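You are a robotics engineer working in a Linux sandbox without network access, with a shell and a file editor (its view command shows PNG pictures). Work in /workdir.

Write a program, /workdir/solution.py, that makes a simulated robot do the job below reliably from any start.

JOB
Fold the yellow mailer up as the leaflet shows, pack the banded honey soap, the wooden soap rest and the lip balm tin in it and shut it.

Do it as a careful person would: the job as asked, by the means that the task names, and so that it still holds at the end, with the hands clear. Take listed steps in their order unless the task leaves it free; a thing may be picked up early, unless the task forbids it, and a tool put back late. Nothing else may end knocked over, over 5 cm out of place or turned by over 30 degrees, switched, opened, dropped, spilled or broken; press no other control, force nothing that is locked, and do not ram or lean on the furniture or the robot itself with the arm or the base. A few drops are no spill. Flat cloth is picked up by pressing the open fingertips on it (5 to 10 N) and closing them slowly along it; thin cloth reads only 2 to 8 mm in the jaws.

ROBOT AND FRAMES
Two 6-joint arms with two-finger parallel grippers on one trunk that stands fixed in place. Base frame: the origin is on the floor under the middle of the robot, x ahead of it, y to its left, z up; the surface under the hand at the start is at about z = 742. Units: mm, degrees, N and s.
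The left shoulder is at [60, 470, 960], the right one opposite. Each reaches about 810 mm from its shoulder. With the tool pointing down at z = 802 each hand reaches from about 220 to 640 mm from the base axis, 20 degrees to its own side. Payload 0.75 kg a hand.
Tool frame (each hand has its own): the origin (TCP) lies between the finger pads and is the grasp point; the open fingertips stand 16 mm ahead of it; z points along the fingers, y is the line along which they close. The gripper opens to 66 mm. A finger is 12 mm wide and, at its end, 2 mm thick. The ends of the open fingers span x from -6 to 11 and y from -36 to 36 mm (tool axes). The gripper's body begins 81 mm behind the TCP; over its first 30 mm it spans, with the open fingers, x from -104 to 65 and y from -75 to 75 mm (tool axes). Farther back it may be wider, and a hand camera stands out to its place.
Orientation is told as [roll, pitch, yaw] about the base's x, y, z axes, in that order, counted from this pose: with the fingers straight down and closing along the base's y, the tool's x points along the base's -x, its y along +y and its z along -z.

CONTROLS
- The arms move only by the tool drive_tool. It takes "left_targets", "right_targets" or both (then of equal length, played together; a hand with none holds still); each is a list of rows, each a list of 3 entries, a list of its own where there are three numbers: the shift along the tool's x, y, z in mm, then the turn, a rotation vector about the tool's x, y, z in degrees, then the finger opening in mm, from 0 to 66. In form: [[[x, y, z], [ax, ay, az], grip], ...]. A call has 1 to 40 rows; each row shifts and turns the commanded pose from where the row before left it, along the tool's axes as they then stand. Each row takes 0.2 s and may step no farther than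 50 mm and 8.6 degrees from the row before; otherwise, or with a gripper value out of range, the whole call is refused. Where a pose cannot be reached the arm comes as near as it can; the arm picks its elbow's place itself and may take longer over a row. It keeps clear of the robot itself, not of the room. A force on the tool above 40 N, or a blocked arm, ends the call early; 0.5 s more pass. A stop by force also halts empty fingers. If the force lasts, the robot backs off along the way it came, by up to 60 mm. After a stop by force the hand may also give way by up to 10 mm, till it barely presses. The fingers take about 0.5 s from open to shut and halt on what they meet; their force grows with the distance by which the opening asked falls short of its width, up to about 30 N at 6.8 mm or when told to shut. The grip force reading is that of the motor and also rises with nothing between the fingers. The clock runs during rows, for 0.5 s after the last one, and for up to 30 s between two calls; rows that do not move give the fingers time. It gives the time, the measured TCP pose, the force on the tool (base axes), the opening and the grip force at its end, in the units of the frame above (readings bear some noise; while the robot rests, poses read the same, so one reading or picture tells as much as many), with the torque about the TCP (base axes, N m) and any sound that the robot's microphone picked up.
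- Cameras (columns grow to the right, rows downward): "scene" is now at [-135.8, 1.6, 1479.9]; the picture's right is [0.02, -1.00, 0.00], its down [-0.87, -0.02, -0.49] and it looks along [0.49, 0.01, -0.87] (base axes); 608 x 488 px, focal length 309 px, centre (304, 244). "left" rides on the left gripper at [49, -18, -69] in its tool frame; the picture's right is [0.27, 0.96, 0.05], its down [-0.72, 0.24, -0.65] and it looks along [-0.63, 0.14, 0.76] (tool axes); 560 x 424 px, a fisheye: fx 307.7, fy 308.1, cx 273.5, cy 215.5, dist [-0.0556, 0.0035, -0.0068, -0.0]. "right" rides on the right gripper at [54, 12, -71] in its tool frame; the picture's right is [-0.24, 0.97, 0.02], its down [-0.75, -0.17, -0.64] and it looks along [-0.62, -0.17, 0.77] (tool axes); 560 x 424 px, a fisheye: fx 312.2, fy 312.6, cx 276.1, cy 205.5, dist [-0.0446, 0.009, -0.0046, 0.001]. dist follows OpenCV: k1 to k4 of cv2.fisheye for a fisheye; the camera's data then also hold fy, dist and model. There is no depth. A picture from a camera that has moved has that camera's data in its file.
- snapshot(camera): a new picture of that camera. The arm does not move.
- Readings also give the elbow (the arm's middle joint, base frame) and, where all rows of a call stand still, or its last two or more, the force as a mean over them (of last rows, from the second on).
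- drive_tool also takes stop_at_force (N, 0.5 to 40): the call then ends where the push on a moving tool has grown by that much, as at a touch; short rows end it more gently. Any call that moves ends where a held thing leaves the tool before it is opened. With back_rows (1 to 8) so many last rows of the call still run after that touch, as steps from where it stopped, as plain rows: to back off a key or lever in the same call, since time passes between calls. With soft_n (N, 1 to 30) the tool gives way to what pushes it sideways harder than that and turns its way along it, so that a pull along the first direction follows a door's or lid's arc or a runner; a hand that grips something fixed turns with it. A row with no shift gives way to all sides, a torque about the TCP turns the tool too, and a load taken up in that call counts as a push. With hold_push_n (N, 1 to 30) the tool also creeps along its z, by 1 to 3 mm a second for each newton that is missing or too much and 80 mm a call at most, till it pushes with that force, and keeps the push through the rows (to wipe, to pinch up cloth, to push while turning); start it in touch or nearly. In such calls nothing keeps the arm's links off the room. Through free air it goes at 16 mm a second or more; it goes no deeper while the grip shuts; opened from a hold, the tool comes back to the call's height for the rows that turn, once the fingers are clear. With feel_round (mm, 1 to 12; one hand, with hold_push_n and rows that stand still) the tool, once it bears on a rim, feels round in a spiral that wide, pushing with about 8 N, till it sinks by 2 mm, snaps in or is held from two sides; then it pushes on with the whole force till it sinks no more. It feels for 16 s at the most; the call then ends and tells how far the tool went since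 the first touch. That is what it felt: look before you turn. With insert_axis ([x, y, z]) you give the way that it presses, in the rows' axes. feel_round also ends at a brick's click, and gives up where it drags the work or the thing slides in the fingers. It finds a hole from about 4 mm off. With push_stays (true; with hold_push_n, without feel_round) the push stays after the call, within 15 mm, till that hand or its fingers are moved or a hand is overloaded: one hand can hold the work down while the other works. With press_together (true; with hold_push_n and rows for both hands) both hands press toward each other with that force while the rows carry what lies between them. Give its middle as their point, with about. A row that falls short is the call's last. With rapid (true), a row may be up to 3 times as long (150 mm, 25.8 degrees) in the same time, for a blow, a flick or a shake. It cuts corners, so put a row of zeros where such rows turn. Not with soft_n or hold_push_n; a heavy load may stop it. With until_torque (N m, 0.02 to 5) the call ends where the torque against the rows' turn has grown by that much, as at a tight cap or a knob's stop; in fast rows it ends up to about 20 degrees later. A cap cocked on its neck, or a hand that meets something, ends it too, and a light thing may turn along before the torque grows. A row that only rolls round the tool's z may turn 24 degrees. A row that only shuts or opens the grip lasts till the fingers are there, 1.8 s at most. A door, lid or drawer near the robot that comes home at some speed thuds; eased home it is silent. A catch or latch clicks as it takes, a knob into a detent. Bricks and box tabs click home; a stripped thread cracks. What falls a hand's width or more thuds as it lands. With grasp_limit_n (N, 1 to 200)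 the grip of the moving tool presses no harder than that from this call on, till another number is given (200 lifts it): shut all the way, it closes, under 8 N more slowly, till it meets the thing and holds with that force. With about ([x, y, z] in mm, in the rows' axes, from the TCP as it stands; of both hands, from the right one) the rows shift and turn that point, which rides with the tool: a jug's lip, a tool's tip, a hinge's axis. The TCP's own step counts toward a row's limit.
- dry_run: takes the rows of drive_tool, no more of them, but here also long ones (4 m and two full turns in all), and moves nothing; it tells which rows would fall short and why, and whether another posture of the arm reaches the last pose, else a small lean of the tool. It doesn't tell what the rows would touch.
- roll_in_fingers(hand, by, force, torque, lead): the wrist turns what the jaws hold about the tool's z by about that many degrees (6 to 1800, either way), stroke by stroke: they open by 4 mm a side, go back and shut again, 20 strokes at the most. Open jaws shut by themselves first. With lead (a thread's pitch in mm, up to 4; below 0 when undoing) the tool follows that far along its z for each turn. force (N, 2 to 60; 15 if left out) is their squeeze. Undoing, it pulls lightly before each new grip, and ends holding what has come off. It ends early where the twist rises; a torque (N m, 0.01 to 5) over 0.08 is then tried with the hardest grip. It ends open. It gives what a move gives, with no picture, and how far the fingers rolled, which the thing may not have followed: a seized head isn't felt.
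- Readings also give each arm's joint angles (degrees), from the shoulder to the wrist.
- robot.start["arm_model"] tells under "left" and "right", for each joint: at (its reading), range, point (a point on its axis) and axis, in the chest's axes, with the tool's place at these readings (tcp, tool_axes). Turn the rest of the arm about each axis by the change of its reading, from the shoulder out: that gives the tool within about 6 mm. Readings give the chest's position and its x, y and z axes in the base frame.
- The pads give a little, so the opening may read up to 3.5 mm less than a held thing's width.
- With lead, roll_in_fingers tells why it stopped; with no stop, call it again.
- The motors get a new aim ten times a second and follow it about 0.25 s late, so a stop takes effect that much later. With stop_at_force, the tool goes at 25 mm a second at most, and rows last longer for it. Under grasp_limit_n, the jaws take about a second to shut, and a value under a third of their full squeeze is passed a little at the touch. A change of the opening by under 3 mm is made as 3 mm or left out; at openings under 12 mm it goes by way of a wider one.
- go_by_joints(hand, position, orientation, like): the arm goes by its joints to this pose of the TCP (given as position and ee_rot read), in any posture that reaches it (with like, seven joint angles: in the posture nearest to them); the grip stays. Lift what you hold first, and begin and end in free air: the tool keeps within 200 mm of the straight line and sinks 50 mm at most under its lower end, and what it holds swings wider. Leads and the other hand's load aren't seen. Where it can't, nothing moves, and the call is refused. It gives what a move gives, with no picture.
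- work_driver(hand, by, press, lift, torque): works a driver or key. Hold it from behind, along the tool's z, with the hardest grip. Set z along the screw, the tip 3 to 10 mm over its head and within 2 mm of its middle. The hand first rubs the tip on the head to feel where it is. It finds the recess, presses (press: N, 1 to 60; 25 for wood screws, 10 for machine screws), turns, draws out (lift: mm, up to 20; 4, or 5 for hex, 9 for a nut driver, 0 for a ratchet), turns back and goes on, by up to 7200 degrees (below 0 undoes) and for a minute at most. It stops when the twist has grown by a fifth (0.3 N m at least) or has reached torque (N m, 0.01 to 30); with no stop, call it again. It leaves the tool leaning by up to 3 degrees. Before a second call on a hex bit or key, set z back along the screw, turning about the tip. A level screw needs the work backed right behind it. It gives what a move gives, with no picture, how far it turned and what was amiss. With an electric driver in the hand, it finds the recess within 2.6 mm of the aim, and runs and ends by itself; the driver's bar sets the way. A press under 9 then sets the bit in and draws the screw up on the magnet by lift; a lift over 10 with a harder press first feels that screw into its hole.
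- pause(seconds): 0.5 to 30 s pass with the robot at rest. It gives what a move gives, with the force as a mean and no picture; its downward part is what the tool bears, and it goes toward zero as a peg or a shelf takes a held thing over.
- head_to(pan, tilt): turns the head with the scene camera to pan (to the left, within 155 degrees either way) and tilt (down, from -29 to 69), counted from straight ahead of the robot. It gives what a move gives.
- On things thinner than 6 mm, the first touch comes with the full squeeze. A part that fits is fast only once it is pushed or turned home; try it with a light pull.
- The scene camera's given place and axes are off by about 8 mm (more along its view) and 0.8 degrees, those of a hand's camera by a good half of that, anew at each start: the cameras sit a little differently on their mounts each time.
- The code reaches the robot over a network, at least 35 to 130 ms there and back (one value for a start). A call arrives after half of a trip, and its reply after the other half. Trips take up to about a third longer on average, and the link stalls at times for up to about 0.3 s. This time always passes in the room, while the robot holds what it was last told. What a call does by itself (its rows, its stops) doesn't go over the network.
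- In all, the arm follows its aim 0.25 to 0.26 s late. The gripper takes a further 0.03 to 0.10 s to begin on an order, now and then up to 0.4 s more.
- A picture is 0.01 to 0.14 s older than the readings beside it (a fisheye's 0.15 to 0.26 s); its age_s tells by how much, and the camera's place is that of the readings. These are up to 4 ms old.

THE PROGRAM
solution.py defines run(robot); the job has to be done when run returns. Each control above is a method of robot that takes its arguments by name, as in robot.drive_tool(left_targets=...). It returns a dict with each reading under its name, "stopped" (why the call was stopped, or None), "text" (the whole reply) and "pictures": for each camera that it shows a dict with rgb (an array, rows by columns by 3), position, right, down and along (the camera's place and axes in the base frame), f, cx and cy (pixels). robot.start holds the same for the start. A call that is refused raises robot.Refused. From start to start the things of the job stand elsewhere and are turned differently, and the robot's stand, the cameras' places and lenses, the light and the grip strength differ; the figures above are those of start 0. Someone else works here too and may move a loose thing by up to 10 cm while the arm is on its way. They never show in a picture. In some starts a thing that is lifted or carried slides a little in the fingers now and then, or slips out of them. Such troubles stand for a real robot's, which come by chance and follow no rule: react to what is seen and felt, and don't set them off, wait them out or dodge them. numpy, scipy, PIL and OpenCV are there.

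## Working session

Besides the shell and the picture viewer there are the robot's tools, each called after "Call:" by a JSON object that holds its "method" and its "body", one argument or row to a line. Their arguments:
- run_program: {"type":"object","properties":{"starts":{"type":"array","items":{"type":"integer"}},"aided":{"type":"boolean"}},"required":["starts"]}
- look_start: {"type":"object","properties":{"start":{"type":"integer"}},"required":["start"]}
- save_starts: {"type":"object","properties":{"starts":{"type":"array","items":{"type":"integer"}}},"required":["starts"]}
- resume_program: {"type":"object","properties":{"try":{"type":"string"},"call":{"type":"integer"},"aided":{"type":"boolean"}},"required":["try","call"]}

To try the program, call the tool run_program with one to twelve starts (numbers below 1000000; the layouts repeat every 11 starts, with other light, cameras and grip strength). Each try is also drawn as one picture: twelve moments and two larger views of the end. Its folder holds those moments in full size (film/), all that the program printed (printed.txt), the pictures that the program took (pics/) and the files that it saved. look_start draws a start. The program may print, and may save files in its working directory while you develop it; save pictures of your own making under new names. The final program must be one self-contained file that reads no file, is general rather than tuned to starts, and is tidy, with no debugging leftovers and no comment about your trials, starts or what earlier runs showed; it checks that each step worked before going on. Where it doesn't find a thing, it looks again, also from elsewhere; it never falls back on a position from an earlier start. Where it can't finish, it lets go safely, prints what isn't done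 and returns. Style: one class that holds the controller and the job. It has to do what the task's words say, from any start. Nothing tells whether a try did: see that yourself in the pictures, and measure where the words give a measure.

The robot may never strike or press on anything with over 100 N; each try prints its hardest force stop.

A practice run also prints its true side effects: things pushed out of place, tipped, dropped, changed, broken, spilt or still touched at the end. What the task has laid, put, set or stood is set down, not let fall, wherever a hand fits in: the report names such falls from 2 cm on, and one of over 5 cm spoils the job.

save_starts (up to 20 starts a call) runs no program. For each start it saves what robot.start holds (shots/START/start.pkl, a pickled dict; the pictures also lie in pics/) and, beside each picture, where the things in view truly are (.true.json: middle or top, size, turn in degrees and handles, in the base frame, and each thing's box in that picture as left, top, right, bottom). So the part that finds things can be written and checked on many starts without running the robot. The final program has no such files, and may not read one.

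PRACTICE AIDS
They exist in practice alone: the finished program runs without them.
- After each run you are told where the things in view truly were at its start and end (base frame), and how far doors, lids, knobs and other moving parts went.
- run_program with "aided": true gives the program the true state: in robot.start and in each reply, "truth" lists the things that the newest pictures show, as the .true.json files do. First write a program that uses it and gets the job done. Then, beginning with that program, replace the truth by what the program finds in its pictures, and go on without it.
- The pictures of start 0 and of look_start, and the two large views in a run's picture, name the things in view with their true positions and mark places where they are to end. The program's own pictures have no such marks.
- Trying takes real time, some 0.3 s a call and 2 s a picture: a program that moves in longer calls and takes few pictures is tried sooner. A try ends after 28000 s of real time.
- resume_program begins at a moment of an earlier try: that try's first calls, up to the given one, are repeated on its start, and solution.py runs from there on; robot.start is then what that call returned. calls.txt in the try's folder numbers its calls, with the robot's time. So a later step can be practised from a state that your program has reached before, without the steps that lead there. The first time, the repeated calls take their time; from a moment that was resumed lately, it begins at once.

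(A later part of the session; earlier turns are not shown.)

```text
truly, parts that move: yellow mailer left outer wall turns from 90 (shut) to 0 (open) degrees: -0 at the start, -0 to -0 on the way, -0 at the end; yellow mailer left wall top turns from 90 (shut) to 0 (open) degrees: 0 at the start, 0 to 0.7 on the way, 0.7 at the end; yellow mailer left back ear turns from 90 (shut) to 0 (open) degrees: 0 at the start, 0 to 0 on the way, 0 at the end; yellow mailer left inner wall turns from 90 (shut) to 0 (open) degrees: 0 at the start, 0 to 0 on the way, 0 at the end; yellow mailer left front ear turns from 90 (shut) to 0 (open) degrees: -0 at the start, -0 to -0 on the way, 0 at the end; yellow mailer left lid wing turns from 90 (shut) to 0 (open) degrees: 0 at the start, 0 to 0 on the way, 0 at the end; yellow mailer back wall turns from 90 (shut) to 0 (open) degrees: -0 at the start, -0 to -0 on the way, 0 at the end; yellow mailer right front ear turns from 90 (shut) to 0 (open) degrees: -0 at the start, -0 to -0 on the way, 0 at the end
Stopped: a hand was stopped on its way. Not done: lay the blank out, raise the back wall, raise the front wall, fold in the right back ear, fold in the right front ear, fold in the left back ear, fold in the left front ear, raise the right side, raise the left side, lock the left side, lock the right side, pack the banded honey soap, pack the wooden soap rest, pack the lip balm tin, fold the left wing, fold the right wing, fold the tuck flap, shut the lid.

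start 131: the program ran to its end; ended at 42 s after 24 calls; force stops 1, the hardest at 42 N; side effects: none; picture: runs/082_start131/film.png
truly, at the start (base frame, mm): yellow mailer middle [368.0, 118.0, 733.0], turned -85.0 degrees; banded honey soap middle [434.0, 523.0, 742.0], turned 175.0 degrees; yellow mailer inside top [373.0, 118.0, 734.0], turned -85.0 degrees; wooden soap rest middle [546.0, -174.0, 740.0], turned -18.0 degrees; lip balm tin middle [383.0, -188.0, 741.0], turned -109.0 degrees; yellow mailer right inner wall middle [384.0, -73.0, 733.0], turned to 0.0 degrees (shut 90.0, open 0.0); yellow mailer right wall top middle [382.0, -43.0, 733.0], turned to 0.0 degrees (shut 90.0, open 0.0); yellow mailer right front ear middle [297.0, -12.0, 733.0], turned to -0.0 degrees (shut 90.0, open 0.0); yellow mailer right outer wall middle [379.0, -12.0, 733.0], turned to -0.0 degrees (shut 90.0, open 0.0); yellow mailer right back ear middle [460.0, 2.0, 733.0], turned to 0.0 degrees (shut 90.0, open 0.0); yellow mailer left back ear middle [440.0, 248.0, 733.0], turned to 0.0 degrees (shut 90.0, open 0.0); yellow mailer left wall top middle [355.0, 279.0, 733.0], turned to 0.0 degrees (shut 90.0, open 0.0); yellow mailer left inner wall middle [353.0, 310.0, 733.0], turned to 0.0 degrees (shut 90.0, open 0.0); yellow mailer left outer wall middle [358.0, 248.0, 733.0], turned to -0.0 degrees (shut 90.0, open 0.0); yellow mailer left lid wing middle [524.0, 243.0, 733.0], turned to 0.0 degrees (shut 90.0, open 0.0); yellow mailer front wall middle [286.0, 111.0, 733.0], turned to 0.0 degrees (shut 90.0, open 0.0)
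truly, at the end (base frame, mm): yellow mailer middle [369.0, 124.0, 733.0], turned -85.0 degrees; banded honey soap middle [434.0, 523.0, 742.0], turned 175.0 degrees; yellow mailer inside top [373.0, 125.0, 734.0], turned -85.0 degrees; wooden soap rest middle [546.0, -174.0, 740.0], turned -18.0 degrees; lip balm tin middle [383.0, -188.0, 741.0], turned -109.0 degrees; yellow mailer left inner wall middle [353.0, 316.0, 733.0], turned to 0.0 degrees (shut 90.0, open 0.0); yellow mailer left wall top middle [355.0, 285.0, 733.0], turned to 0.4 degrees (shut 90.0, open 0.0); yellow mailer right inner wall middle [384.0, -67.0, 733.0], turned to -0.0 degrees (shut 90.0, open 0.0); yellow mailer left outer wall middle [358.0, 254.0, 733.0], turned to -0.0 degrees (shut 90.0, open 0.0); yellow mailer right wall top middle [382.0, -37.0, 733.0], turned to 0.0 degrees (shut 90.0, open 0.0); yellow mailer left front ear middle [277.0, 241.0, 733.0], turned to 0.0 degrees (shut 90.0, open 0.0); yellow mailer left back ear middle [440.0, 254.0, 733.0], turned to 0.0 degrees (shut 90.0, open 0.0); yellow mailer right front ear middle [297.0, -6.0, 733.0], turned to 0.0 degrees (shut 90.0, open 0.0); yellow mailer right outer wall middle [379.0, -6.0, 733.0], turned to 0.0 degrees (shut 90.0, open 0.0); yellow mailer right back ear middle [460.0, 8.0, 733.0], turned to 0.0 degrees (shut 90.0, open 0.0); yellow mailer left lid wing middle [524.0, 249.0, 733.0], turned to 0.0 degrees (shut 90.0, open 0.0)
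truly, parts that move: yellow mailer right inner wall turns from 90 (shut) to 0 (open) degrees: 0 at the start, 0 to 0 on the way, -0 at the end; yellow mailer right wall top turns from 90 (shut) to 0 (open) degrees: 0 at the start, 0 to 0 on the way, 0 at the end; yellow mailer right front ear turns from 90 (shut) to 0 (open) degrees: -0 at the start, -0 to -0 on the way, 0 at the end; yellow mailer right outer wall turns from 90 (shut) to 0 (open) degrees: -0 at the start, -0 to -0 on the way, 0 at the end; yellow mailer right back ear turns from 90 (shut) to 0 (open) degrees: 0 at the start, 0 to 0 on the way, 0 at the end; yellow mailer left back ear turns from 90 (shut) to 0 (open) degrees: 0 at the start, 0 to 0 on the way, 0 at the end; yellow mailer left wall top turns from 90 (shut) to 0 (open) degrees: 0 at the start, 0 to 0.4 on the way, 0.4 at the end; yellow mailer left inner wall turns from 90 (shut) to 0 (open) degrees: 0 at the start, 0 to 0 on the way, 0 at the end
Stopped: a hand was stopped on its way. Not done: lay the blank out, raise the back wall, raise the front wall, fold in the right back ear, fold in the right front ear, fold in the left back ear, fold in the left front ear, raise the right side, raise the left side, lock the left side, lock the right side, pack the banded honey soap, pack the wooden soap rest, pack the lip balm tin, fold the left wing, fold the right wing, fold the tuck flap, shut the lid.

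start 132: the program ran to its end; ended at 1273 s after 551 calls; force stops 0; side effects: none; picture: runs/082_start132/film.png
truly, at the start (base frame, mm): yellow mailer middle [333.0, -40.0, 744.0], turned -99.0 degrees; banded honey soap middle [450.0, 317.0, 753.0], turned 56.0 degrees; yellow mailer inside top [337.0, -41.0, 745.0], turned -99.0 degrees; wooden soap rest middle [491.0, -316.0, 751.0], turned 89.0 degrees; lip balm tin middle [370.0, -297.0, 752.0], turned -73.0 degrees; yellow mailer left outer wall middle [355.0, 95.0, 744.0], turned to -0.0 degrees (shut 90.0, open 0.0); yellow mailer left wall top middle [360.0, 128.0, 744.0], turned to 0.0 degrees (shut 90.0, open 0.0); yellow mailer left front ear middle [268.0, 99.0, 744.0], turned to -0.0 degrees (shut 90.0, open 0.0); yellow mailer left inner wall middle [365.0, 161.0, 744.0], turned to 0.0 degrees (shut 90.0, open 0.0); yellow mailer left back ear middle [438.0, 72.0, 744.0], turned to 0.0 degrees (shut 90.0, open 0.0); yellow mailer front wall middle [246.0, -26.0, 744.0], turned to 0.0 degrees (shut 90.0, open 0.0); yellow mailer back wall middle [419.0, -55.0, 744.0], turned to -0.0 degrees (shut 90.0, open 0.0); yellow mailer right back ear middle [397.0, -180.0, 744.0], turned to 0.0 degrees (shut 90.0, open 0.0); yellow mailer right inner wall middle [300.0, -242.0, 744.0], turned to 0.0 degrees (shut 90.0, open 0.0); yellow mailer right wall top middle [305.0, -209.0, 744.0], turned to 0.0 degrees (shut 90.0, open 0.0); yellow mailer right lid wing middle [486.0, -184.0, 744.0], turned to 0.0 degrees (shut 90.0, open 0.0)
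truly, at the end (base frame, mm): yellow mailer right wall top middle [361.0, -112.0, 805.0], turned to 89.6 degrees (shut 90.0, open 0.0); yellow mailer left wall top middle [376.0, 94.0, 805.0], turned to 93.3 degrees (shut 90.0, open 0.0); yellow mailer right outer wall middle [361.0, -115.0, 775.0], turned to 89.5 degrees (shut 90.0, open 0.0); yellow mailer left outer wall middle [376.0, 97.0, 775.0], turned to 89.6 degrees (shut 90.0, open 0.0); yellow mailer right inner wall middle [362.0, -108.0, 775.0], turned to 89.7 degrees (shut 90.0, open 0.0); yellow mailer left inner wall middle [375.0, 90.0, 775.0], turned to 86.1 degrees (shut 90.0, open 0.0); yellow mailer lid middle [369.0, -9.0, 803.0], turned to 91.1 degrees (shut 90.0, open 0.0); yellow mailer front wall middle [311.0, -5.0, 774.0], turned to 89.1 degrees (shut 90.0, open 0.0); surface cleaner bottle middle [467.0, 537.0, 855.0], turned 35.0 degrees; mailer leaflet middle [698.0, 383.0, 875.0], turned -90.0 degrees; soda crystals tub middle [711.0, -449.0, 798.0], turned -81.0 degrees
truly, parts that move: yellow mailer left outer wall turns from 90 (shut) to 0 (open) degrees: -0 at the start, -2.5 to 90.5 on the way, 89.6 at the end; yellow mailer left wall top turns from 90 (shut) to 0 (open) degrees: 0 at the start, 0 to 99.4 on the way, 93.3 at the end; yellow mailer left front ear turns from 90 (shut) to 0 (open) degrees: -0 at the start, -76.4 to 172 on the way, 89.5 at the end; yellow mailer left inner wall turns from 90 (shut) to 0 (open) degrees: 0 at the start, 0 to 100.9 on the way, 86.1 at the end; yellow mailer left back ear turns from 90 (shut) to 0 (open) degrees: 0 at the start, -0.2 to 172 on the way, 89.5 at the end; yellow mailer front wall turns from 90 (shut) to 0 (open) degrees: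 0 at the start, -23.7 to 162 on the way, 89.1 at the end; yellow mailer back wall turns from 90 (shut) to 0 (open) degrees: -0 at the start, -0 to 137.5 on the way, 91.2 at the end; yellow mailer right back ear turns from 90 (shut) to 0 (open) degrees: 0 at the start, 0 to 172 on the way, 89.5 at the end
While folding the back wall: the card is not in the left hand's jaws.
Not right yet after folding the back wall.
Not right yet after folding the front wall.
While packing the banded honey soap: a thing slipped out of the fingers.
Not right yet after packing the banded honey soap.

start 133: the program ran to its end; ended at 1223 s after 535 calls; force stops 0; side effects: none; picture: runs/082_start133/film.png
truly, at the start (base frame, mm): yellow mailer middle [423.0, 119.0, 744.0], turned -65.0 degrees; banded honey soap middle [352.0, 433.0, 753.0], turned 85.0 degrees; yellow mailer inside top [426.0, 121.0, 745.0], turned -65.0 degrees; wooden soap rest middle [537.0, -208.0, 751.0], turned -123.0 degrees; lip balm tin middle [364.0, -221.0, 751.0], turned -66.0 degrees; yellow mailer left back ear middle [441.0, 264.0, 744.0], turned to 0.0 degrees (shut 90.0, open 0.0); yellow mailer left outer wall middle [366.0, 241.0, 744.0], turned to -0.0 degrees (shut 90.0, open 0.0); yellow mailer left lid wing middle [516.0, 289.0, 744.0], turned to 0.0 degrees (shut 90.0, open 0.0); yellow mailer left wall top middle [353.0, 270.0, 744.0], turned to 0.0 degrees (shut 90.0, open 0.0); yellow mailer left inner wall middle [339.0, 299.0, 744.0], turned to 0.0 degrees (shut 90.0, open 0.0); yellow mailer right front ear middle [405.0, -26.0, 744.0], turned to -0.0 degrees (shut 90.0, open 0.0); yellow mailer back wall middle [495.0, 153.0, 744.0], turned to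 -0.0 degrees (shut 90.0, open 0.0); yellow mailer lid middle [565.0, 185.0, 744.0], turned to -0.0 degrees (shut 90.0, open 0.0); yellow mailer left front ear middle [301.0, 199.0, 744.0], turned to -0.0 degrees (shut 90.0, open 0.0); yellow mailer right outer wall middle [480.0, -3.0, 744.0], turned to -0.0 degrees (shut 90.0, open 0.0); yellow mailer right wall top middle [494.0, -32.0, 744.0], turned to 0.0 degrees (shut 90.0, open 0.0)
truly, at the end (base frame, mm): yellow mailer left wall top middle [375.0, 98.0, 801.0], turned to 93.7 degrees (shut 90.0, open 0.0); yellow mailer right wall top middle [380.0, -106.0, 801.0], turned to 92.8 degrees (shut 90.0, open 0.0); yellow mailer left outer wall middle [375.0, 101.0, 773.0], turned to 89.5 degrees (shut 90.0, open 0.0); yellow mailer right outer wall middle [380.0, -109.0, 773.0], turned to 89.5 degrees (shut 90.0, open 0.0); yellow mailer left inner wall middle [375.0, 94.0, 773.0], turned to 85.6 degrees (shut 90.0, open 0.0); yellow mailer right inner wall middle [380.0, -102.0, 773.0], turned to 86.5 degrees (shut 90.0, open 0.0); yellow mailer lid middle [378.0, -4.0, 799.0], turned to 91.5 degrees (shut 90.0, open 0.0); yellow mailer front wall middle [327.0, -5.0, 772.0], turned to 89.1 degrees (shut 90.0, open 0.0); surface cleaner bottle middle [484.0, 630.0, 854.0], turned -107.0 degrees; soda crystals tub middle [715.0, -339.0, 798.0], turned 99.0 degrees
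truly, parts that move: yellow mailer left back ear turns from 90 (shut) to 0 (open) degrees: 0 at the start, -0.1 to 172 on the way, 89.4 at the end; yellow mailer left outer wall turns from 90 (shut) to 0 (open) degrees: -0 at the start, -1 to 90.5 on the way, 89.5 at the end; yellow mailer left lid wing turns from 90 (shut) to 0 (open) degrees: 0 at the start, 0 to 167.9 on the way, 99.1 at the end; yellow mailer left wall top turns from 90 (shut) to 0 (open) degrees: 0 at the start, 0 to 99 on the way, 93.7 at the end; yellow mailer left inner wall turns from 90 (shut) to 0 (open) degrees: 0 at the start, 0 to 99.8 on the way, 85.6 at the end; yellow mailer right front ear turns from 90 (shut) to 0 (open) degrees: -0 at the start, -74.9 to 172 on the way, 89.4 at the end; yellow mailer back wall turns from 90 (shut) to 0 (open) degrees: -0 at the start, -0 to 135.4 on the way, 91.3 at the end; yellow mailer lid turns from 90 (shut) to 0 (open) degrees: -0 at the start, -4.2 to 91.5 on the way, 91.5 at the end
Not right yet after drawing the blank into place.
Not right yet after folding the front wall.

start 134: the program ran to its end; ended at 1261 s after 541 calls; force stops 0; side effects: none; picture: runs/082_start134/film.png
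truly, at the start (base frame, mm): yellow mailer middle [325.0, -35.0, 741.0], turned -122.0 degrees; banded honey soap middle [470.0, 340.0, 750.0], turned -89.0 degrees; yellow mailer inside top [328.0, -37.0, 742.0], turned -122.0 degrees; wooden soap rest middle [403.0, -341.0, 748.0], turned -111.0 degrees; lip balm tin middle [329.0, -299.0, 748.0], turned -118.0 degrees; yellow mailer left front ear middle [314.0, 109.0, 741.0], turned to -0.0 degrees (shut 90.0, open 0.0); yellow mailer left outer wall middle [392.0, 73.0, 741.0], turned to -0.0 degrees (shut 90.0, open 0.0); yellow mailer left wall top middle [410.0, 103.0, 741.0], turned to 0.0 degrees (shut 90.0, open 0.0); yellow mailer left inner wall middle [428.0, 131.0, 741.0], turned to 0.0 degrees (shut 90.0, open 0.0); surface cleaner bottle middle [544.0, -536.0, 852.0], turned 90.0 degrees; yellow mailer front wall middle [252.0, 11.0, 741.0], turned to 0.0 degrees (shut 90.0, open 0.0); yellow mailer left back ear middle [459.0, 20.0, 741.0], turned to 0.0 degrees (shut 90.0, open 0.0); yellow mailer right lid wing middle [414.0, -216.0, 741.0], turned to 0.0 degrees (shut 90.0, open 0.0); yellow mailer back wall middle [398.0, -80.0, 741.0], turned to -0.0 degrees (shut 90.0, open 0.0); yellow mailer right back ear middle [335.0, -178.0, 741.0], turned to 0.0 degrees (shut 90.0, open 0.0); yellow mailer tuck flap middle [539.0, -168.0, 741.0], turned to -0.0 degrees (shut 90.0, open 0.0)
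truly, at the end (base frame, mm): yellow mailer right wall top middle [370.0, -101.0, 803.0], turned to 92.7 degrees (shut 90.0, open 0.0); yellow mailer left wall top middle [373.0, 85.0, 803.0], turned to 93.3 degrees (shut 90.0, open 0.0); yellow mailer right outer wall middle [370.0, -104.0, 772.0], turned to 89.6 degrees (shut 90.0, open 0.0); yellow mailer left outer wall middle [373.0, 88.0, 772.0], turned to 89.6 degrees (shut 90.0, open 0.0); yellow mailer right inner wall middle [370.0, -97.0, 772.0], turned to 86.6 degrees (shut 90.0, open 0.0); yellow mailer left inner wall middle [373.0, 81.0, 772.0], turned to 86.0 degrees (shut 90.0, open 0.0); yellow mailer lid middle [372.0, -8.0, 801.0], turned to 91.5 degrees (shut 90.0, open 0.0); yellow mailer front wall middle [316.0, -7.0, 772.0], turned to 89.4 degrees (shut 90.0, open 0.0); surface cleaner bottle middle [544.0, -536.0, 852.0], turned 90.0 degrees; kitchen roll middle [595.0, 495.0, 854.0], turned -21.0 degrees
truly, parts that move: yellow mailer left front ear turns from 90 (shut) to 0 (open) degrees: -0 at the start, -78.8 to 172 on the way, 89.5 at the end; yellow mailer left outer wall turns from 90 (shut) to 0 (open) degrees: -0 at the start, -2.5 to 90.5 on the way, 89.6 at the end; yellow mailer left wall top turns from 90 (shut) to 0 (open) degrees: 0 at the start, 0 to 99.1 on the way, 93.3 at the end; yellow mailer left inner wall turns from 90 (shut) to 0 (open) degrees: 0 at the start, 0 to 109.5 on the way, 86 at the end; yellow mailer front wall turns from 90 (shut) to 0 (open) degrees: 0 at the start, -22.6 to 163.1 on the way, 89.4 at the end; yellow mailer left back ear turns from 90 (shut) to 0 (open) degrees: 0 at the start, -0.1 to 172 on the way, 89.5 at the end; yellow mailer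 right lid wing turns from 90 (shut) to 0 (open) degrees: 0 at the start, 0 to 167.7 on the way, 98.2 at the end; yellow mailer back wall turns from 90 (shut) to 0 (open) degrees: -0 at the start, -0 to 137.4 on the way, 91 at the end
Not right yet after drawing the blank into place.
While folding the back wall: the card is not in the left hand's jaws.
Not right yet after folding the back wall.
Not right yet after folding the front wall.

start 135: the program ran to its end; ended at 1189 s after 523 calls; force stops 0; side effects: none; picture: runs/082_start135/film.png
truly, at the start (base frame, mm): yellow mailer middle [354.0, 41.0, 741.0], turned -91.0 degrees; banded honey soap middle [450.0, 354.0, 751.0], turned -13.0 degrees; yellow mailer inside top [359.0, 41.0, 742.0], turned -91.0 degrees; wooden soap rest middle [540.0, -209.0, 747.0], turned -3.0 degrees; lip balm tin middle [330.0, -267.0, 748.0], turned -117.0 degrees; yellow mailer left wall top middle [356.0, 191.0, 741.0], turned to 0.0 degrees (shut 90.0, open 0.0); yellow mailer right inner wall middle [353.0, -140.0, 741.0], turned to 0.0 degrees (shut 90.0, open 0.0); yellow mailer left outer wall middle [356.0, 161.0, 741.0], turned to -0.0 degrees (shut 90.0, open 0.0); yellow mailer left inner wall middle [356.0, 221.0, 741.0], turned to 0.0 degrees (shut 90.0, open 0.0); yellow mailer left back ear middle [438.0, 154.0, 741.0], turned to 0.0 degrees (shut 90.0, open 0.0); yellow mailer right wall top middle [353.0, -110.0, 741.0], turned to 0.0 degrees (shut 90.0, open 0.0); yellow mailer right outer wall middle [353.0, -79.0, 741.0], turned to -0.0 degrees (shut 90.0, open 0.0); yellow mailer left front ear middle [274.0, 156.0, 741.0], turned to -0.0 degrees (shut 90.0, open 0.0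); yellow mailer right back ear middle [435.0, -74.0, 741.0], turned to 0.0 degrees (shut 90.0, open 0.0); yellow mailer right front ear middle [271.0, -73.0, 741.0], turned to -0.0 degrees (shut 90.0, open 0.0); yellow mailer left lid wing middle [521.0, 140.0, 741.0], turned to 0.0 degrees (shut 90.0, open 0.0)
truly, at the end (base frame, mm): yellow mailer right wall top middle [374.0, -100.0, 794.0], turned to 93.6 degrees (shut 90.0, open 0.0); yellow mailer left wall top middle [392.0, 79.0, 794.0], turned to 91.6 degrees (shut 90.0, open 0.0); yellow mailer right outer wall middle [373.0, -103.0, 768.0], turned to 89.5 degrees (shut 90.0, open 0.0); yellow mailer left outer wall middle [392.0, 83.0, 768.0], turned to 89.5 degrees (shut 90.0, open 0.0); yellow mailer right inner wall middle [374.0, -96.0, 768.0], turned to 85.7 degrees (shut 90.0, open 0.0); yellow mailer right lid wing middle [376.0, -89.0, 773.0], turned to 99.0 degrees (shut 90.0, open 0.0); yellow mailer left inner wall middle [391.0, 75.0, 768.0], turned to 87.6 degrees (shut 90.0, open 0.0); yellow mailer lid middle [383.0, -10.0, 792.0], turned to 91.2 degrees (shut 90.0, open 0.0); yellow mailer front wall middle [326.0, -5.0, 767.0], turned to 89.2 degrees (shut 90.0, open 0.0); kitchen roll middle [717.0, -378.0, 854.0], turned 3.0 degrees
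truly, parts that move: yellow mailer left wall top turns from 90 (shut) to 0 (open) degrees: 0 at the start, 0 to 99.1 on the way, 91.6 at the end; yellow mailer right inner wall turns from 90 (shut) to 0 (open) degrees: 0 at the start, 0 to 108.7 on the way, 85.7 at the end; yellow mailer left outer wall turns from 90 (shut) to 0 (open) degrees: -0 at the start, -2.6 to 90.6 on the way, 89.5 at the end; yellow mailer left inner wall turns from 90 (shut) to 0 (open) degrees: 0 at the start, 0 to 109.2 on the way, 87.6 at the end; yellow mailer left back ear turns from 90 (shut) to 0 (open) degrees: 0 at the start, -0.3 to 172 on the way, 89.5 at the end; yellow mailer right wall top turns from 90 (shut) to 0 (open) degrees: 0 at the start, 0 to 98.2 on the way, 93.6 at the end; yellow mailer right outer wall turns from 90 (shut) to 0 (open) degrees: -0 at the start, -1 to 90.6 on the way, 89.5 at the end; yellow mailer left front ear turns from 90 (shut) to 0 (open) degrees: -0 at the start, -75.4 to 172 on the way, 89.5 at the end
Not right yet after folding the front wall.

start 136: the program ran to its end; ended at 1172 s after 509 calls; force stops 0; side effects: none; picture: runs/082_start136/film.png
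truly, at the start (base frame, mm): yellow mailer middle [389.0, -14.0, 750.0], turned -120.0 degrees; banded honey soap middle [460.0, 401.0, 759.0], turned 129.0 degrees; yellow mailer inside top [393.0, -16.0, 751.0], turned -120.0 degrees; wooden soap rest middle [558.0, -280.0, 757.0], turned 13.0 degrees; lip balm tin middle [410.0, -237.0, 758.0], turned -116.0 degrees; yellow mailer left front ear middle [379.0, 130.0, 750.0], turned to -0.0 degrees (shut 90.0, open 0.0); yellow mailer front wall middle [317.0, 27.0, 750.0], turned to 0.0 degrees (shut 90.0, open 0.0); yellow mailer right outer wall middle [324.0, -127.0, 750.0], turned to -0.0 degrees (shut 90.0, open 0.0); yellow mailer right wall top middle [307.0, -156.0, 750.0], turned to 0.0 degrees (shut 90.0, open 0.0); yellow mailer right inner wall middle [290.0, -185.0, 750.0], turned to 0.0 degrees (shut 90.0, open 0.0); yellow mailer left outer wall middle [455.0, 98.0, 750.0], turned to -0.0 degrees (shut 90.0, open 0.0); yellow mailer right back ear middle [400.0, -159.0, 750.0], turned to 0.0 degrees (shut 90.0, open 0.0); yellow mailer right front ear middle [258.0, -77.0, 750.0], turned to -0.0 degrees (shut 90.0, open 0.0); yellow mailer left wall top middle [472.0, 127.0, 750.0], turned to 0.0 degrees (shut 90.0, open 0.0); yellow mailer left inner wall middle [489.0, 156.0, 750.0], turned to 0.0 degrees (shut 90.0, open 0.0); yellow mailer back wall middle [462.0, -57.0, 750.0], turned to -0.0 degrees (shut 90.0, open 0.0)
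truly, at the end (base frame, mm): yellow mailer left wall top middle [371.0, 103.0, 811.0], turned to 92.9 degrees (shut 90.0, open 0.0); yellow mailer right wall top middle [358.0, -90.0, 810.0], turned to 93.6 degrees (shut 90.0, open 0.0); yellow mailer left outer wall middle [372.0, 106.0, 780.0], turned to 89.6 degrees (shut 90.0, open 0.0); yellow mailer right outer wall middle [358.0, -93.0, 780.0], turned to 89.6 degrees (shut 90.0, open 0.0); yellow mailer left inner wall middle [371.0, 99.0, 780.0], turned to 86.4 degrees (shut 90.0, open 0.0); yellow mailer right inner wall middle [359.0, -86.0, 780.0], turned to 85.7 degrees (shut 90.0, open 0.0); yellow mailer right lid wing middle [360.0, -79.0, 786.0], turned to 96.4 degrees (shut 90.0, open 0.0); yellow mailer lid middle [365.0, 7.0, 808.0], turned to 91.3 degrees (shut 90.0, open 0.0); yellow mailer front wall middle [311.0, 10.0, 780.0], turned to 89.2 degrees (shut 90.0, open 0.0); surface cleaner bottle middle [403.0, 588.0, 861.0], turned -3.0 degrees; mailer leaflet middle [762.0, 354.0, 881.0], turned -81.0 degrees
truly, parts that move: yellow mailer left front ear turns from 90 (shut) to 0 (open) degrees: -0 at the start, -77.8 to 172 on the way, 89.5 at the end; yellow mailer front wall turns from 90 (shut) to 0 (open) degrees: 0 at the start, -19.7 to 162.4 on the way, 89.2 at the end; yellow mailer right outer wall turns from 90 (shut) to 0 (open) degrees: -0 at the start, -1.1 to 90.4 on the way, 89.6 at the end; yellow mailer right wall top turns from 90 (shut) to 0 (open) degrees: 0 at the start, 0 to 98 on the way, 93.6 at the end; yellow mailer right inner wall turns from 90 (shut) to 0 (open) degrees: 0 at the start, -0.1 to 104.9 on the way, 85.7 at the end; yellow mailer left outer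 wall turns from 90 (shut) to 0 (open) degrees: -0 at the start, -2.2 to 90.5 on the way, 89.6 at the end; yellow mailer right back ear turns from 90 (shut) to 0 (open) degrees: 0 at the start, 0 to 172 on the way, 89.5 at the end; yellow mailer right front ear turns from 90 (shut) to 0 (open) degrees: -0 at the start, -77.8 to 172 on the way, 89.5 at the end
Not right yet after drawing the blank into place.
Not right yet after folding the front wall.

start 137: the program ran to its end; ended at 306 s after 156 calls; force stops 0; side effects: none; picture: runs/082_start137/film.png
truly, at the start (base frame, mm): yellow mailer middle [359.0, 95.0, 743.0], turned -140.0 degrees; banded honey soap middle [340.0, 411.0, 752.0], turned -4.0 degrees; yellow mailer inside top [361.0, 92.0, 744.0], turned -140.0 degrees; wooden soap rest middle [499.0, -246.0, 750.0], turned -101.0 degrees; lip balm tin middle [368.0, -230.0, 750.0], turned -104.0 degrees; yellow mailer right lid wing middle [392.0, -106.0, 743.0], turned to 0.0 degrees (shut 90.0, open 0.0); yellow mailer right back ear middle [327.0, -44.0, 743.0], turned to 0.0 degrees (shut 90.0, open 0.0); yellow mailer lid middle [471.0, -37.0, 743.0], turned to -0.0 degrees (shut 90.0, open 0.0); yellow mailer tuck flap middle [525.0, -100.0, 743.0], turned to -0.0 degrees (shut 90.0, open 0.0); yellow mailer left front ear middle [390.0, 235.0, 743.0], turned to -0.0 degrees (shut 90.0, open 0.0); yellow mailer front wall middle [302.0, 162.0, 743.0], turned to 0.0 degrees (shut 90.0, open 0.0); yellow mailer left outer wall middle [453.0, 176.0, 743.0], turned to -0.0 degrees (shut 90.0, open 0.0); yellow mailer back wall middle [416.0, 29.0, 743.0], turned to -0.0 degrees (shut 90.0, open 0.0); yellow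 mailer left wall top middle [480.0, 199.0, 743.0], turned to 0.0 degrees (shut 90.0, open 0.0); yellow mailer left inner wall middle [506.0, 221.0, 743.0], turned to 0.0 degrees (shut 90.0, open 0.0); yellow mailer right outer wall middle [264.0, 15.0, 743.0], turned to -0.0 degrees (shut 90.0, open 0.0)
truly, at the end (base frame, mm): yellow mailer middle [390.0, 4.0, 743.0], turned -93.0 degrees; banded honey soap middle [340.0, 411.0, 752.0], turned -4.0 degrees; yellow mailer inside top [394.0, 3.0, 745.0], turned -93.0 degrees; wooden soap rest middle [490.0, -293.0, 750.0], turned -1.0 degrees; lip balm tin middle [368.0, -315.0, 750.0], turned -104.0 degrees; yellow mailer right inner wall middle [381.0, -190.0, 743.0], turned to 0.0 degrees (shut 90.0, open 0.0); yellow mailer left inner wall middle [399.0, 197.0, 743.0], turned to 0.0 degrees (shut 90.0, open 0.0); yellow mailer right wall top middle [383.0, -156.0, 743.0], turned to 0.1 degrees (shut 90.0, open 0.0); yellow mailer left wall top middle [397.0, 163.0, 743.0], turned to 0.1 degrees (shut 90.0, open 0.0); yellow mailer right outer wall middle [384.0, -121.0, 743.0], turned to -0.0 degrees (shut 90.0, open 0.0); yellow mailer left front ear middle [309.0, 122.0, 743.0], turned to 0.0 degrees (shut 90.0, open 0.0); yellow mailer left outer wall middle [396.0, 128.0, 743.0], turned to 0.0 degrees (shut 90.0, open 0.0); yellow mailer right front ear middle [298.0, -107.0, 743.0], turned to 0.0 degrees (shut 90.0, open 0.0); yellow mailer right back ear middle [471.0, -115.0, 743.0], turned to 0.0 degrees (shut 90.0, open 0.0); yellow mailer left back ear middle [481.0, 114.0, 743.0], turned to 0.0 degrees (shut 90.0, open 0.0); yellow mailer front wall middle [302.0, 8.0, 743.0], turned to 0.0 degrees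 (shut 90.0, open 0.0)
truly, parts that move: yellow mailer right lid wing turns from 90 (shut) to 0 (open) degrees: 0 at the start, 0 to 0 on the way, 0 at the end; yellow mailer right back ear turns from 90 (shut) to 0 (open) degrees: 0 at the start, 0 to 0 on the way, 0 at the end; yellow mailer lid turns from 90 (shut) to 0 (open) degrees: -0 at the start, -0 to -0 on the way, 0 at the end; yellow mailer tuck flap turns from 90 (shut) to 0 (open) degrees: -0 at the start, -0 to -0 on the way, -0 at the end; yellow mailer left front ear turns from 90 (shut) to 0 (open) degrees: -0 at the start, -0 to -0 on the way, 0 at the end; yellow mailer front wall turns from 90 (shut) to 0 (open) degrees: 0 at the start, 0 to 0 on the way, 0 at the end; yellow mailer left outer wall turns from 90 (shut) to 0 (open) degrees: -0 at the start, -0 to -0 on the way, 0 at the end; yellow mailer back wall turns from 90 (shut) to 0 (open) degrees: -0 at the start, -0 to -0 on the way, -0 at the end
Not right yet after drawing the blank into place.
Not right yet after drawing the blank into place.
Not right yet after drawing the blank into place.
Not right yet after drawing the blank into place.
Stopped: drawing the blank into place did not work. Not done: lay the blank out, raise the back wall, raise the front wall, fold in the right back ear, fold in the right front ear, fold in the left back ear, fold in the left front ear, raise the right side, raise the left side, lock the left side, lock the right side, pack the banded honey soap, pack the wooden soap rest, pack the lip balm tin, fold the left wing, fold the right wing, fold the tuck flap, shut the lid.

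start 138: the program ran to its end; ended at 1165 s after 502 calls; force stops 0; side effects: none; picture: runs/082_start138/film.png
truly, at the start (base frame, mm): yellow mailer middle [333.0, 129.0, 747.0], turned -94.0 degrees; banded honey soap middle [392.0, 418.0, 756.0], turned 119.0 degrees; yellow mailer inside top [337.0, 128.0, 748.0], turned -94.0 degrees; wooden soap rest middle [506.0, -208.0, 754.0], turned 25.0 degrees; lip balm tin middle [343.0, -194.0, 754.0], turned -85.0 degrees; yellow mailer right inner wall middle [320.0, -64.0, 747.0], turned to 0.0 degrees (shut 90.0, open 0.0); yellow mailer right wall top middle [322.0, -33.0, 747.0], turned to 0.0 degrees (shut 90.0, open 0.0); yellow mailer right outer wall middle [325.0, 0.0, 747.0], turned to -0.0 degrees (shut 90.0, open 0.0); yellow mailer right back ear middle [409.0, 2.0, 747.0], turned to 0.0 degrees (shut 90.0, open 0.0); yellow mailer left outer wall middle [342.0, 258.0, 747.0], turned to -0.0 degrees (shut 90.0, open 0.0); yellow mailer left back ear middle [425.0, 244.0, 747.0], turned to 0.0 degrees (shut 90.0, open 0.0); yellow mailer left wall top middle [344.0, 290.0, 747.0], turned to 0.0 degrees (shut 90.0, open 0.0); yellow mailer right front ear middle [241.0, 13.0, 747.0], turned to -0.0 degrees (shut 90.0, open 0.0); yellow mailer back wall middle [418.0, 123.0, 747.0], turned to -0.0 degrees (shut 90.0, open 0.0); yellow mailer left inner wall middle [346.0, 322.0, 747.0], turned to 0.0 degrees (shut 90.0, open 0.0); yellow mailer left front ear middle [257.0, 255.0, 747.0], turned to -0.0 degrees (shut 90.0, open 0.0)
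truly, at the end (base frame, mm): yellow mailer right wall top middle [374.0, -95.0, 805.0], turned to 92.1 degrees (shut 90.0, open 0.0); yellow mailer left wall top middle [384.0, 99.0, 804.0], turned to 93.1 degrees (shut 90.0, open 0.0); yellow mailer right outer wall middle [374.0, -98.0, 776.0], turned to 89.5 degrees (shut 90.0, open 0.0); yellow mailer left outer wall middle [384.0, 102.0, 776.0], turned to 89.5 degrees (shut 90.0, open 0.0); yellow mailer right inner wall middle [375.0, -91.0, 776.0], turned to 87.2 degrees (shut 90.0, open 0.0); yellow mailer left inner wall middle [384.0, 95.0, 776.0], turned to 86.2 degrees (shut 90.0, open 0.0); yellow mailer right lid wing middle [376.0, -84.0, 781.0], turned to 97.3 degrees (shut 90.0, open 0.0); yellow mailer lid middle [379.0, 2.0, 802.0], turned to 91.2 degrees (shut 90.0, open 0.0); yellow mailer front wall middle [322.0, 5.0, 775.0], turned to 89.2 degrees (shut 90.0, open 0.0); soda crystals tub middle [633.0, -362.0, 801.0], turned 115.0 degrees; kitchen roll middle [406.0, 653.0, 860.0], turned -84.0 degrees
truly, parts that move: yellow mailer right inner wall turns from 90 (shut) to 0 (open) degrees: 0 at the start, 0 to 101.5 on the way, 87.2 at the end; yellow mailer right wall top turns from 90 (shut) to 0 (open) degrees: 0 at the start, 0 to 98.7 on the way, 92.1 at the end; yellow mailer right outer wall turns from 90 (shut) to 0 (open) degrees: -0 at the start, -0.2 to 90.5 on the way, 89.5 at the end; yellow mailer right back ear turns from 90 (shut) to 0 (open) degrees: 0 at the start, 0 to 172 on the way, 89.5 at the end; yellow mailer left outer wall turns from 90 (shut) to 0 (open) degrees: -0 at the start, -2.1 to 90.5 on the way, 89.5 at the end; yellow mailer left back ear turns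 from 90 (shut) to 0 (open) degrees: 0 at the start, -0.1 to 172 on the way, 89.5 at the end; yellow mailer left wall top turns from 90 (shut) to 0 (open) degrees: 0 at the start, 0 to 99 on the way, 93.1 at the end; yellow mailer right front ear turns from 90 (shut) to 0 (open) degrees: -0 at the start, -72.7 to 172 on the way, 89.5 at the end
Not right yet after drawing the blank into place.
```

```bash
cd /workdir && ls && wc -l src/*.py && cat src/f_fold.py
```

```text
build.py
chk.py
ct.py
dev.py
devbase.py
e1.py
e10.py
e11.py
e2.py
e3.py
e4.py
e5.py
e6.py
e7.py
e8.py
e9.py
ed.py
f_fold_old.txt
final_v1.py
final_v2.py
final_v3.py
ft.py
hull.py
ins.py
inside.pkl
it.py
lt.py
mont.py
off.py
p
pics
pt.py
pv.py
q
runs
s
sagfit.py
shots
solution.py
src
start0
t.py
tt.py
view
vt.py
  119 src/a_head.py
   41 src/b_kin.py
  201 src/c_move.py
   88 src/cc_box.py
  234 src/d_see.py
  126 src/e_locate.py
   72 src/ee_things.py
  130 src/f_fold.py
   57 src/g_ears.py
   82 src/h_sides.py
  168 src/i_pack.py
   90 src/j_lid.py
  206 src/k_job.py
 1614 total

    # ------------------------------------------------------------------ holding and shifting the mailer

    def feel_card(self, *hands):
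        """Lowers shut fingers till they rest on the flat card, and notes where they touch."""
        for _ in range(12):
            free = [h for h in hands if self.miss(h)[2] < 4]
            if not free:
                self.touches += [(h, self.read_joints(h)) for h in hands]
                return
            self.move_both({h: [dict(tip=self.aimed(h)[0] - 5 * UP)] for h in free})
        raise Unfinished("the table was not felt")

    def touch_blank(self):
        """Sets both hands' fingertips on the flat blank, one at each side. Gives the spots, in the mailer's frame."""
        c = self.cut(self.size)

        def spot(hand):
            side_wall = self.in_room((15, (c["b"] + c["h"] / 2) * SIDE[hand], 0))
            back_ear = self.in_room((c["a"] + c["h"] / 2, (c["b"] + 12) * SIDE[hand], 0))
            return side_wall if side_wall[0] > 275 else back_ear
        self.move_both({h: [dict(tip=spot(h) + z * UP, axes=self.attitude(h, 0, 0, 0), grip=0, step=step)
                            for z, step in ((100, 40), (14 if self.touches else 32, 15))] for h in HANDS}, free=True)
        self.feel_card(*HANDS)
        return {h: self.in_mailer(self.tip(h)[0]) for h in HANDS}

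    def drag_blank(self):
        """Drags the flat blank to its place, square to the robot."""
        spots = self.touch_blank()
        paths = {h: [dict(tip=self.in_room(spots[h]), push=-7 * UP, step=4, wait=2)] for h in HANDS}
        start, start_yaw = self.origin, self.yaw
        count = int(max(np.linalg.norm(self.home - start[:2]) + 2.3 * abs(start_yaw), 30) / 6)
        for share in np.arange(1, count + 1) / count:
            self.origin, self.yaw = start + share * np.r_[self.home - start[:2], 0], start_yaw * (1 - share)
            for hand, path in paths.items():
                tip = self.in_room(spots[hand])
                path.append(dict(tip=tip, axes=self.attitude(hand, 0, 0, 0), push=3.5 * unit(tip - path[-1]["tip"]) - 7 * UP))
        self.move_both(paths)
        self.let_go(*HANDS)

    def hold(self, hand, u, v, attitude, force, via=(0, 0, 100)):
        """Presses the card on the table with the fingertips."""
        self.move(hand, self.at(hand, np.add((u, v, 0), via), attitude, grip=0, step=40),
                  self.at(hand, (u + via[0], v, 16), attitude, step=15), self.at(hand, (u, v, 14), attitude, step=8), free=True)
        self.move(hand, self.at(hand, (u, v, CARD + 1), attitude, step=4), dict(push=-force * UP, wait=1))

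    def let_go(self, *hands, rise=80.0, out=0.0):
        """Takes the push away and lifts the hands."""
        self.move_both({h: [dict(tip=self.tip(h)[0], wait=1), dict(tip=self.tip(h)[0] + 8 * UP, step=4),
                            dict(tip=self.tip(h)[0] + (0, out * SIDE[h], rise), step=20)] for h in hands})

    def expect_card(self, hand):
        if self.reading[hand + "_grip_width"] < CARD - 2.2:
            raise Hindered(f"the card is not in the {hand} hand's jaws")

    def lift_edge(self, hand, edge, force, radius, angle):
        """Lifts the flat blank's front edge with the pad of one finger pressed against it, so far that it stays off the table."""
        edge, out = np.array([*edge, 0.0]), np.array([-1.0, 0.0, 0.0])

        def at(away, up, **more):
            return self.at(hand, edge + away * out + up * UP, (6, 0, -90), -33, **more)
        self.move(hand, at(8, 80, grip=66, step=40), at(8, 12, step=15), free=True)
        self.move(hand, at(8, -1, step=4), *[at(-2, -1, push=-share * force * out, step=3) for share in (0.4, 0.7, 1)])
        self.move(hand, at(-2, 3, push=-force * out, step=2),
                  *[at(radius * (cos(t) - 1) - 2, radius * sin(t), push=200 / radius * cos(t) * UP - force * cos(t) * out)
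                    for t in np.linspace(0, angle, 5)[1:]], step=6)
        self.move(hand, at(12, radius * sin(angle) + 5, step=8))

    # ------------------------------------------------------------------ front and back wall

    def on_wall(self, angle, radius, v):
        """A point on the outer face of the front wall, folded by this angle."""
        return np.array([-self.size[1] / 2 - radius * cos(angle) - CARD / 2 * sin(angle), v,
                         radius * sin(angle) + CARD / 2 * (1 - cos(angle))])

    def raise_back(self):
        """Folds the back wall's crease right over: the base is turned over onto the lid, then the whole is set upright."""
        c = self.cut(self.size)
        a, b, h = c["a"], c["b"], c["h"]
        radius = 2 * a + h
        self.hold("right", a + 0.65 * h, b - 25, (-15, 30, 0), 15)
        self.locate("left")
        self.lift_edge("left", (-a - h, -25), 5, radius, 25)

        def against(t, force, off=0.0):
            ahead, inward, v, down, grip = (np.interp(t, (30, 90), ends) for ends in ((12, 2), (4, 38), (-25, 50), (14, 28), (66, 20)))
            return self.at("left", (a - radius * cos(t) + 3 - off, v, radius * sin(t) - down), (ahead, inward, -90), -grip / 2,
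                           grip=grip, push=(force, 0, 0))

        def pinched(tilt, wall, shift, force, v=50, inward=38, **more):
            point = (a + shift - 2 * a * cos(tilt) - (h - 30) * cos(wall), v, 2 * a * sin(tilt) + (h - 30) * sin(wall) + 2)
            return self.at("left", point, (0, inward, -90, wall - 90), push=-force * UP, **more)
        self.move("left", against(7, 0, 16), against(4.5, 0, 16), step=12)
        self.move("left", *[against(t, 4) for t in (4.5, 4.5, 10, 20, 30)], *[against(t, 2) for t in range(40, 91, 10)], step=8)
        self.move("left", pinched(92, 92, 0, 0, grip=8, wait=1), dict(grip=0, wait=2), dict(push=-4 * UP))
        self.expect_card("left")
        self.move("right", dict(push=0 * UP, wait=1), self.at("right", (a + h, b, 30), (-5, 35, 0), step=10),
                  self.at("right", (a + h, b + 130, 150), (-5, 20, -20)))
        self.move("left", pinched(100, 95, 5, 3), pinched(114, 100, 8, 2), pinched(130, 108, -5, 2), pinched(143, 120, -20, 4), step=8)
        self.dwell(9)
        self.move("left", pinched(115, 105, -15, 0), pinched(90, 85, -15, 0), pinched(72, 70, -15, 0), dict(grip=18, wait=1),
                  pinched(72, 70, -15, 0, 25, 0), dict(grip=0, wait=3), step=10)
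        self.move("left", pinched(80, 52, -30, 0, 25, 0), pinched(55, 52, 0, 0, 25, 0), step=8)
        self.move("left", pinched(35, 60, 0, 2, 25, 0), pinched(15, 80, 0, 3, 25, 0), step=8)
        self.move("left", pinched(0, 95, 0, 3, 25, 0), pinched(0, 115, 0, 4, 25, 0), step=8)
        self.move("left", pinched(0, 75, 0, 0, 25, 0), dict(grip=40, wait=1))
        self.let_go("left")

    def raise_front(self):
        """Pushes the front wall far past upright and holds it there, so that it springs back to about square."""
        c = self.cut(self.size)
        a, b, h = c["a"], c["b"], c["h"]
        self.hold("right", h - a + 8, b - 22, (-3, 38, 25), 12)
        self.locate("left")

        def against(t, force):
            grip, radius, ahead, inward = (np.interp(t, (30, 80, 125), values)
                                           for values in ((66, 24, 16), (h - 3, h - 10, h - 6), (12, 20, 20), (0, 15, 15)))
            v, way = np.interp(t, (60, 120), (54 - b, 68 - b)), np.interp(t, (70, 125, 138), (70, 125, 172))
            point = self.on_wall(t, radius, v) - max(12 * cos(t), 0) * UP
            return self.at("left", point, (ahead, inward, -90), -grip / 2, grip=grip, push=force * np.array([sin(way), 0, cos(way)]))
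        self.move("left", *[self.at("left", (-a - h - 3, 54 - b, z), (12, 0, -90), -33, grip=66) for z in (100, 25)], free=True)
        self.move("left", *[against(t, 3) for t in range(40, 111, 10)], step=5)
        self.move("left", against(125, 4), against(140, 6), step=5)
        self.let_go("right", rise=60, out=50)
        self.move("left", against(156, 14), step=5)
        self.dwell(9)
        self.move("left", *[against(t, 0) for t in (125, 100, 90)],
                  self.at("left", self.on_wall(65, h, 68 - b), (20, 15, -90), -12), step=8)
        self.let_go("left")
```

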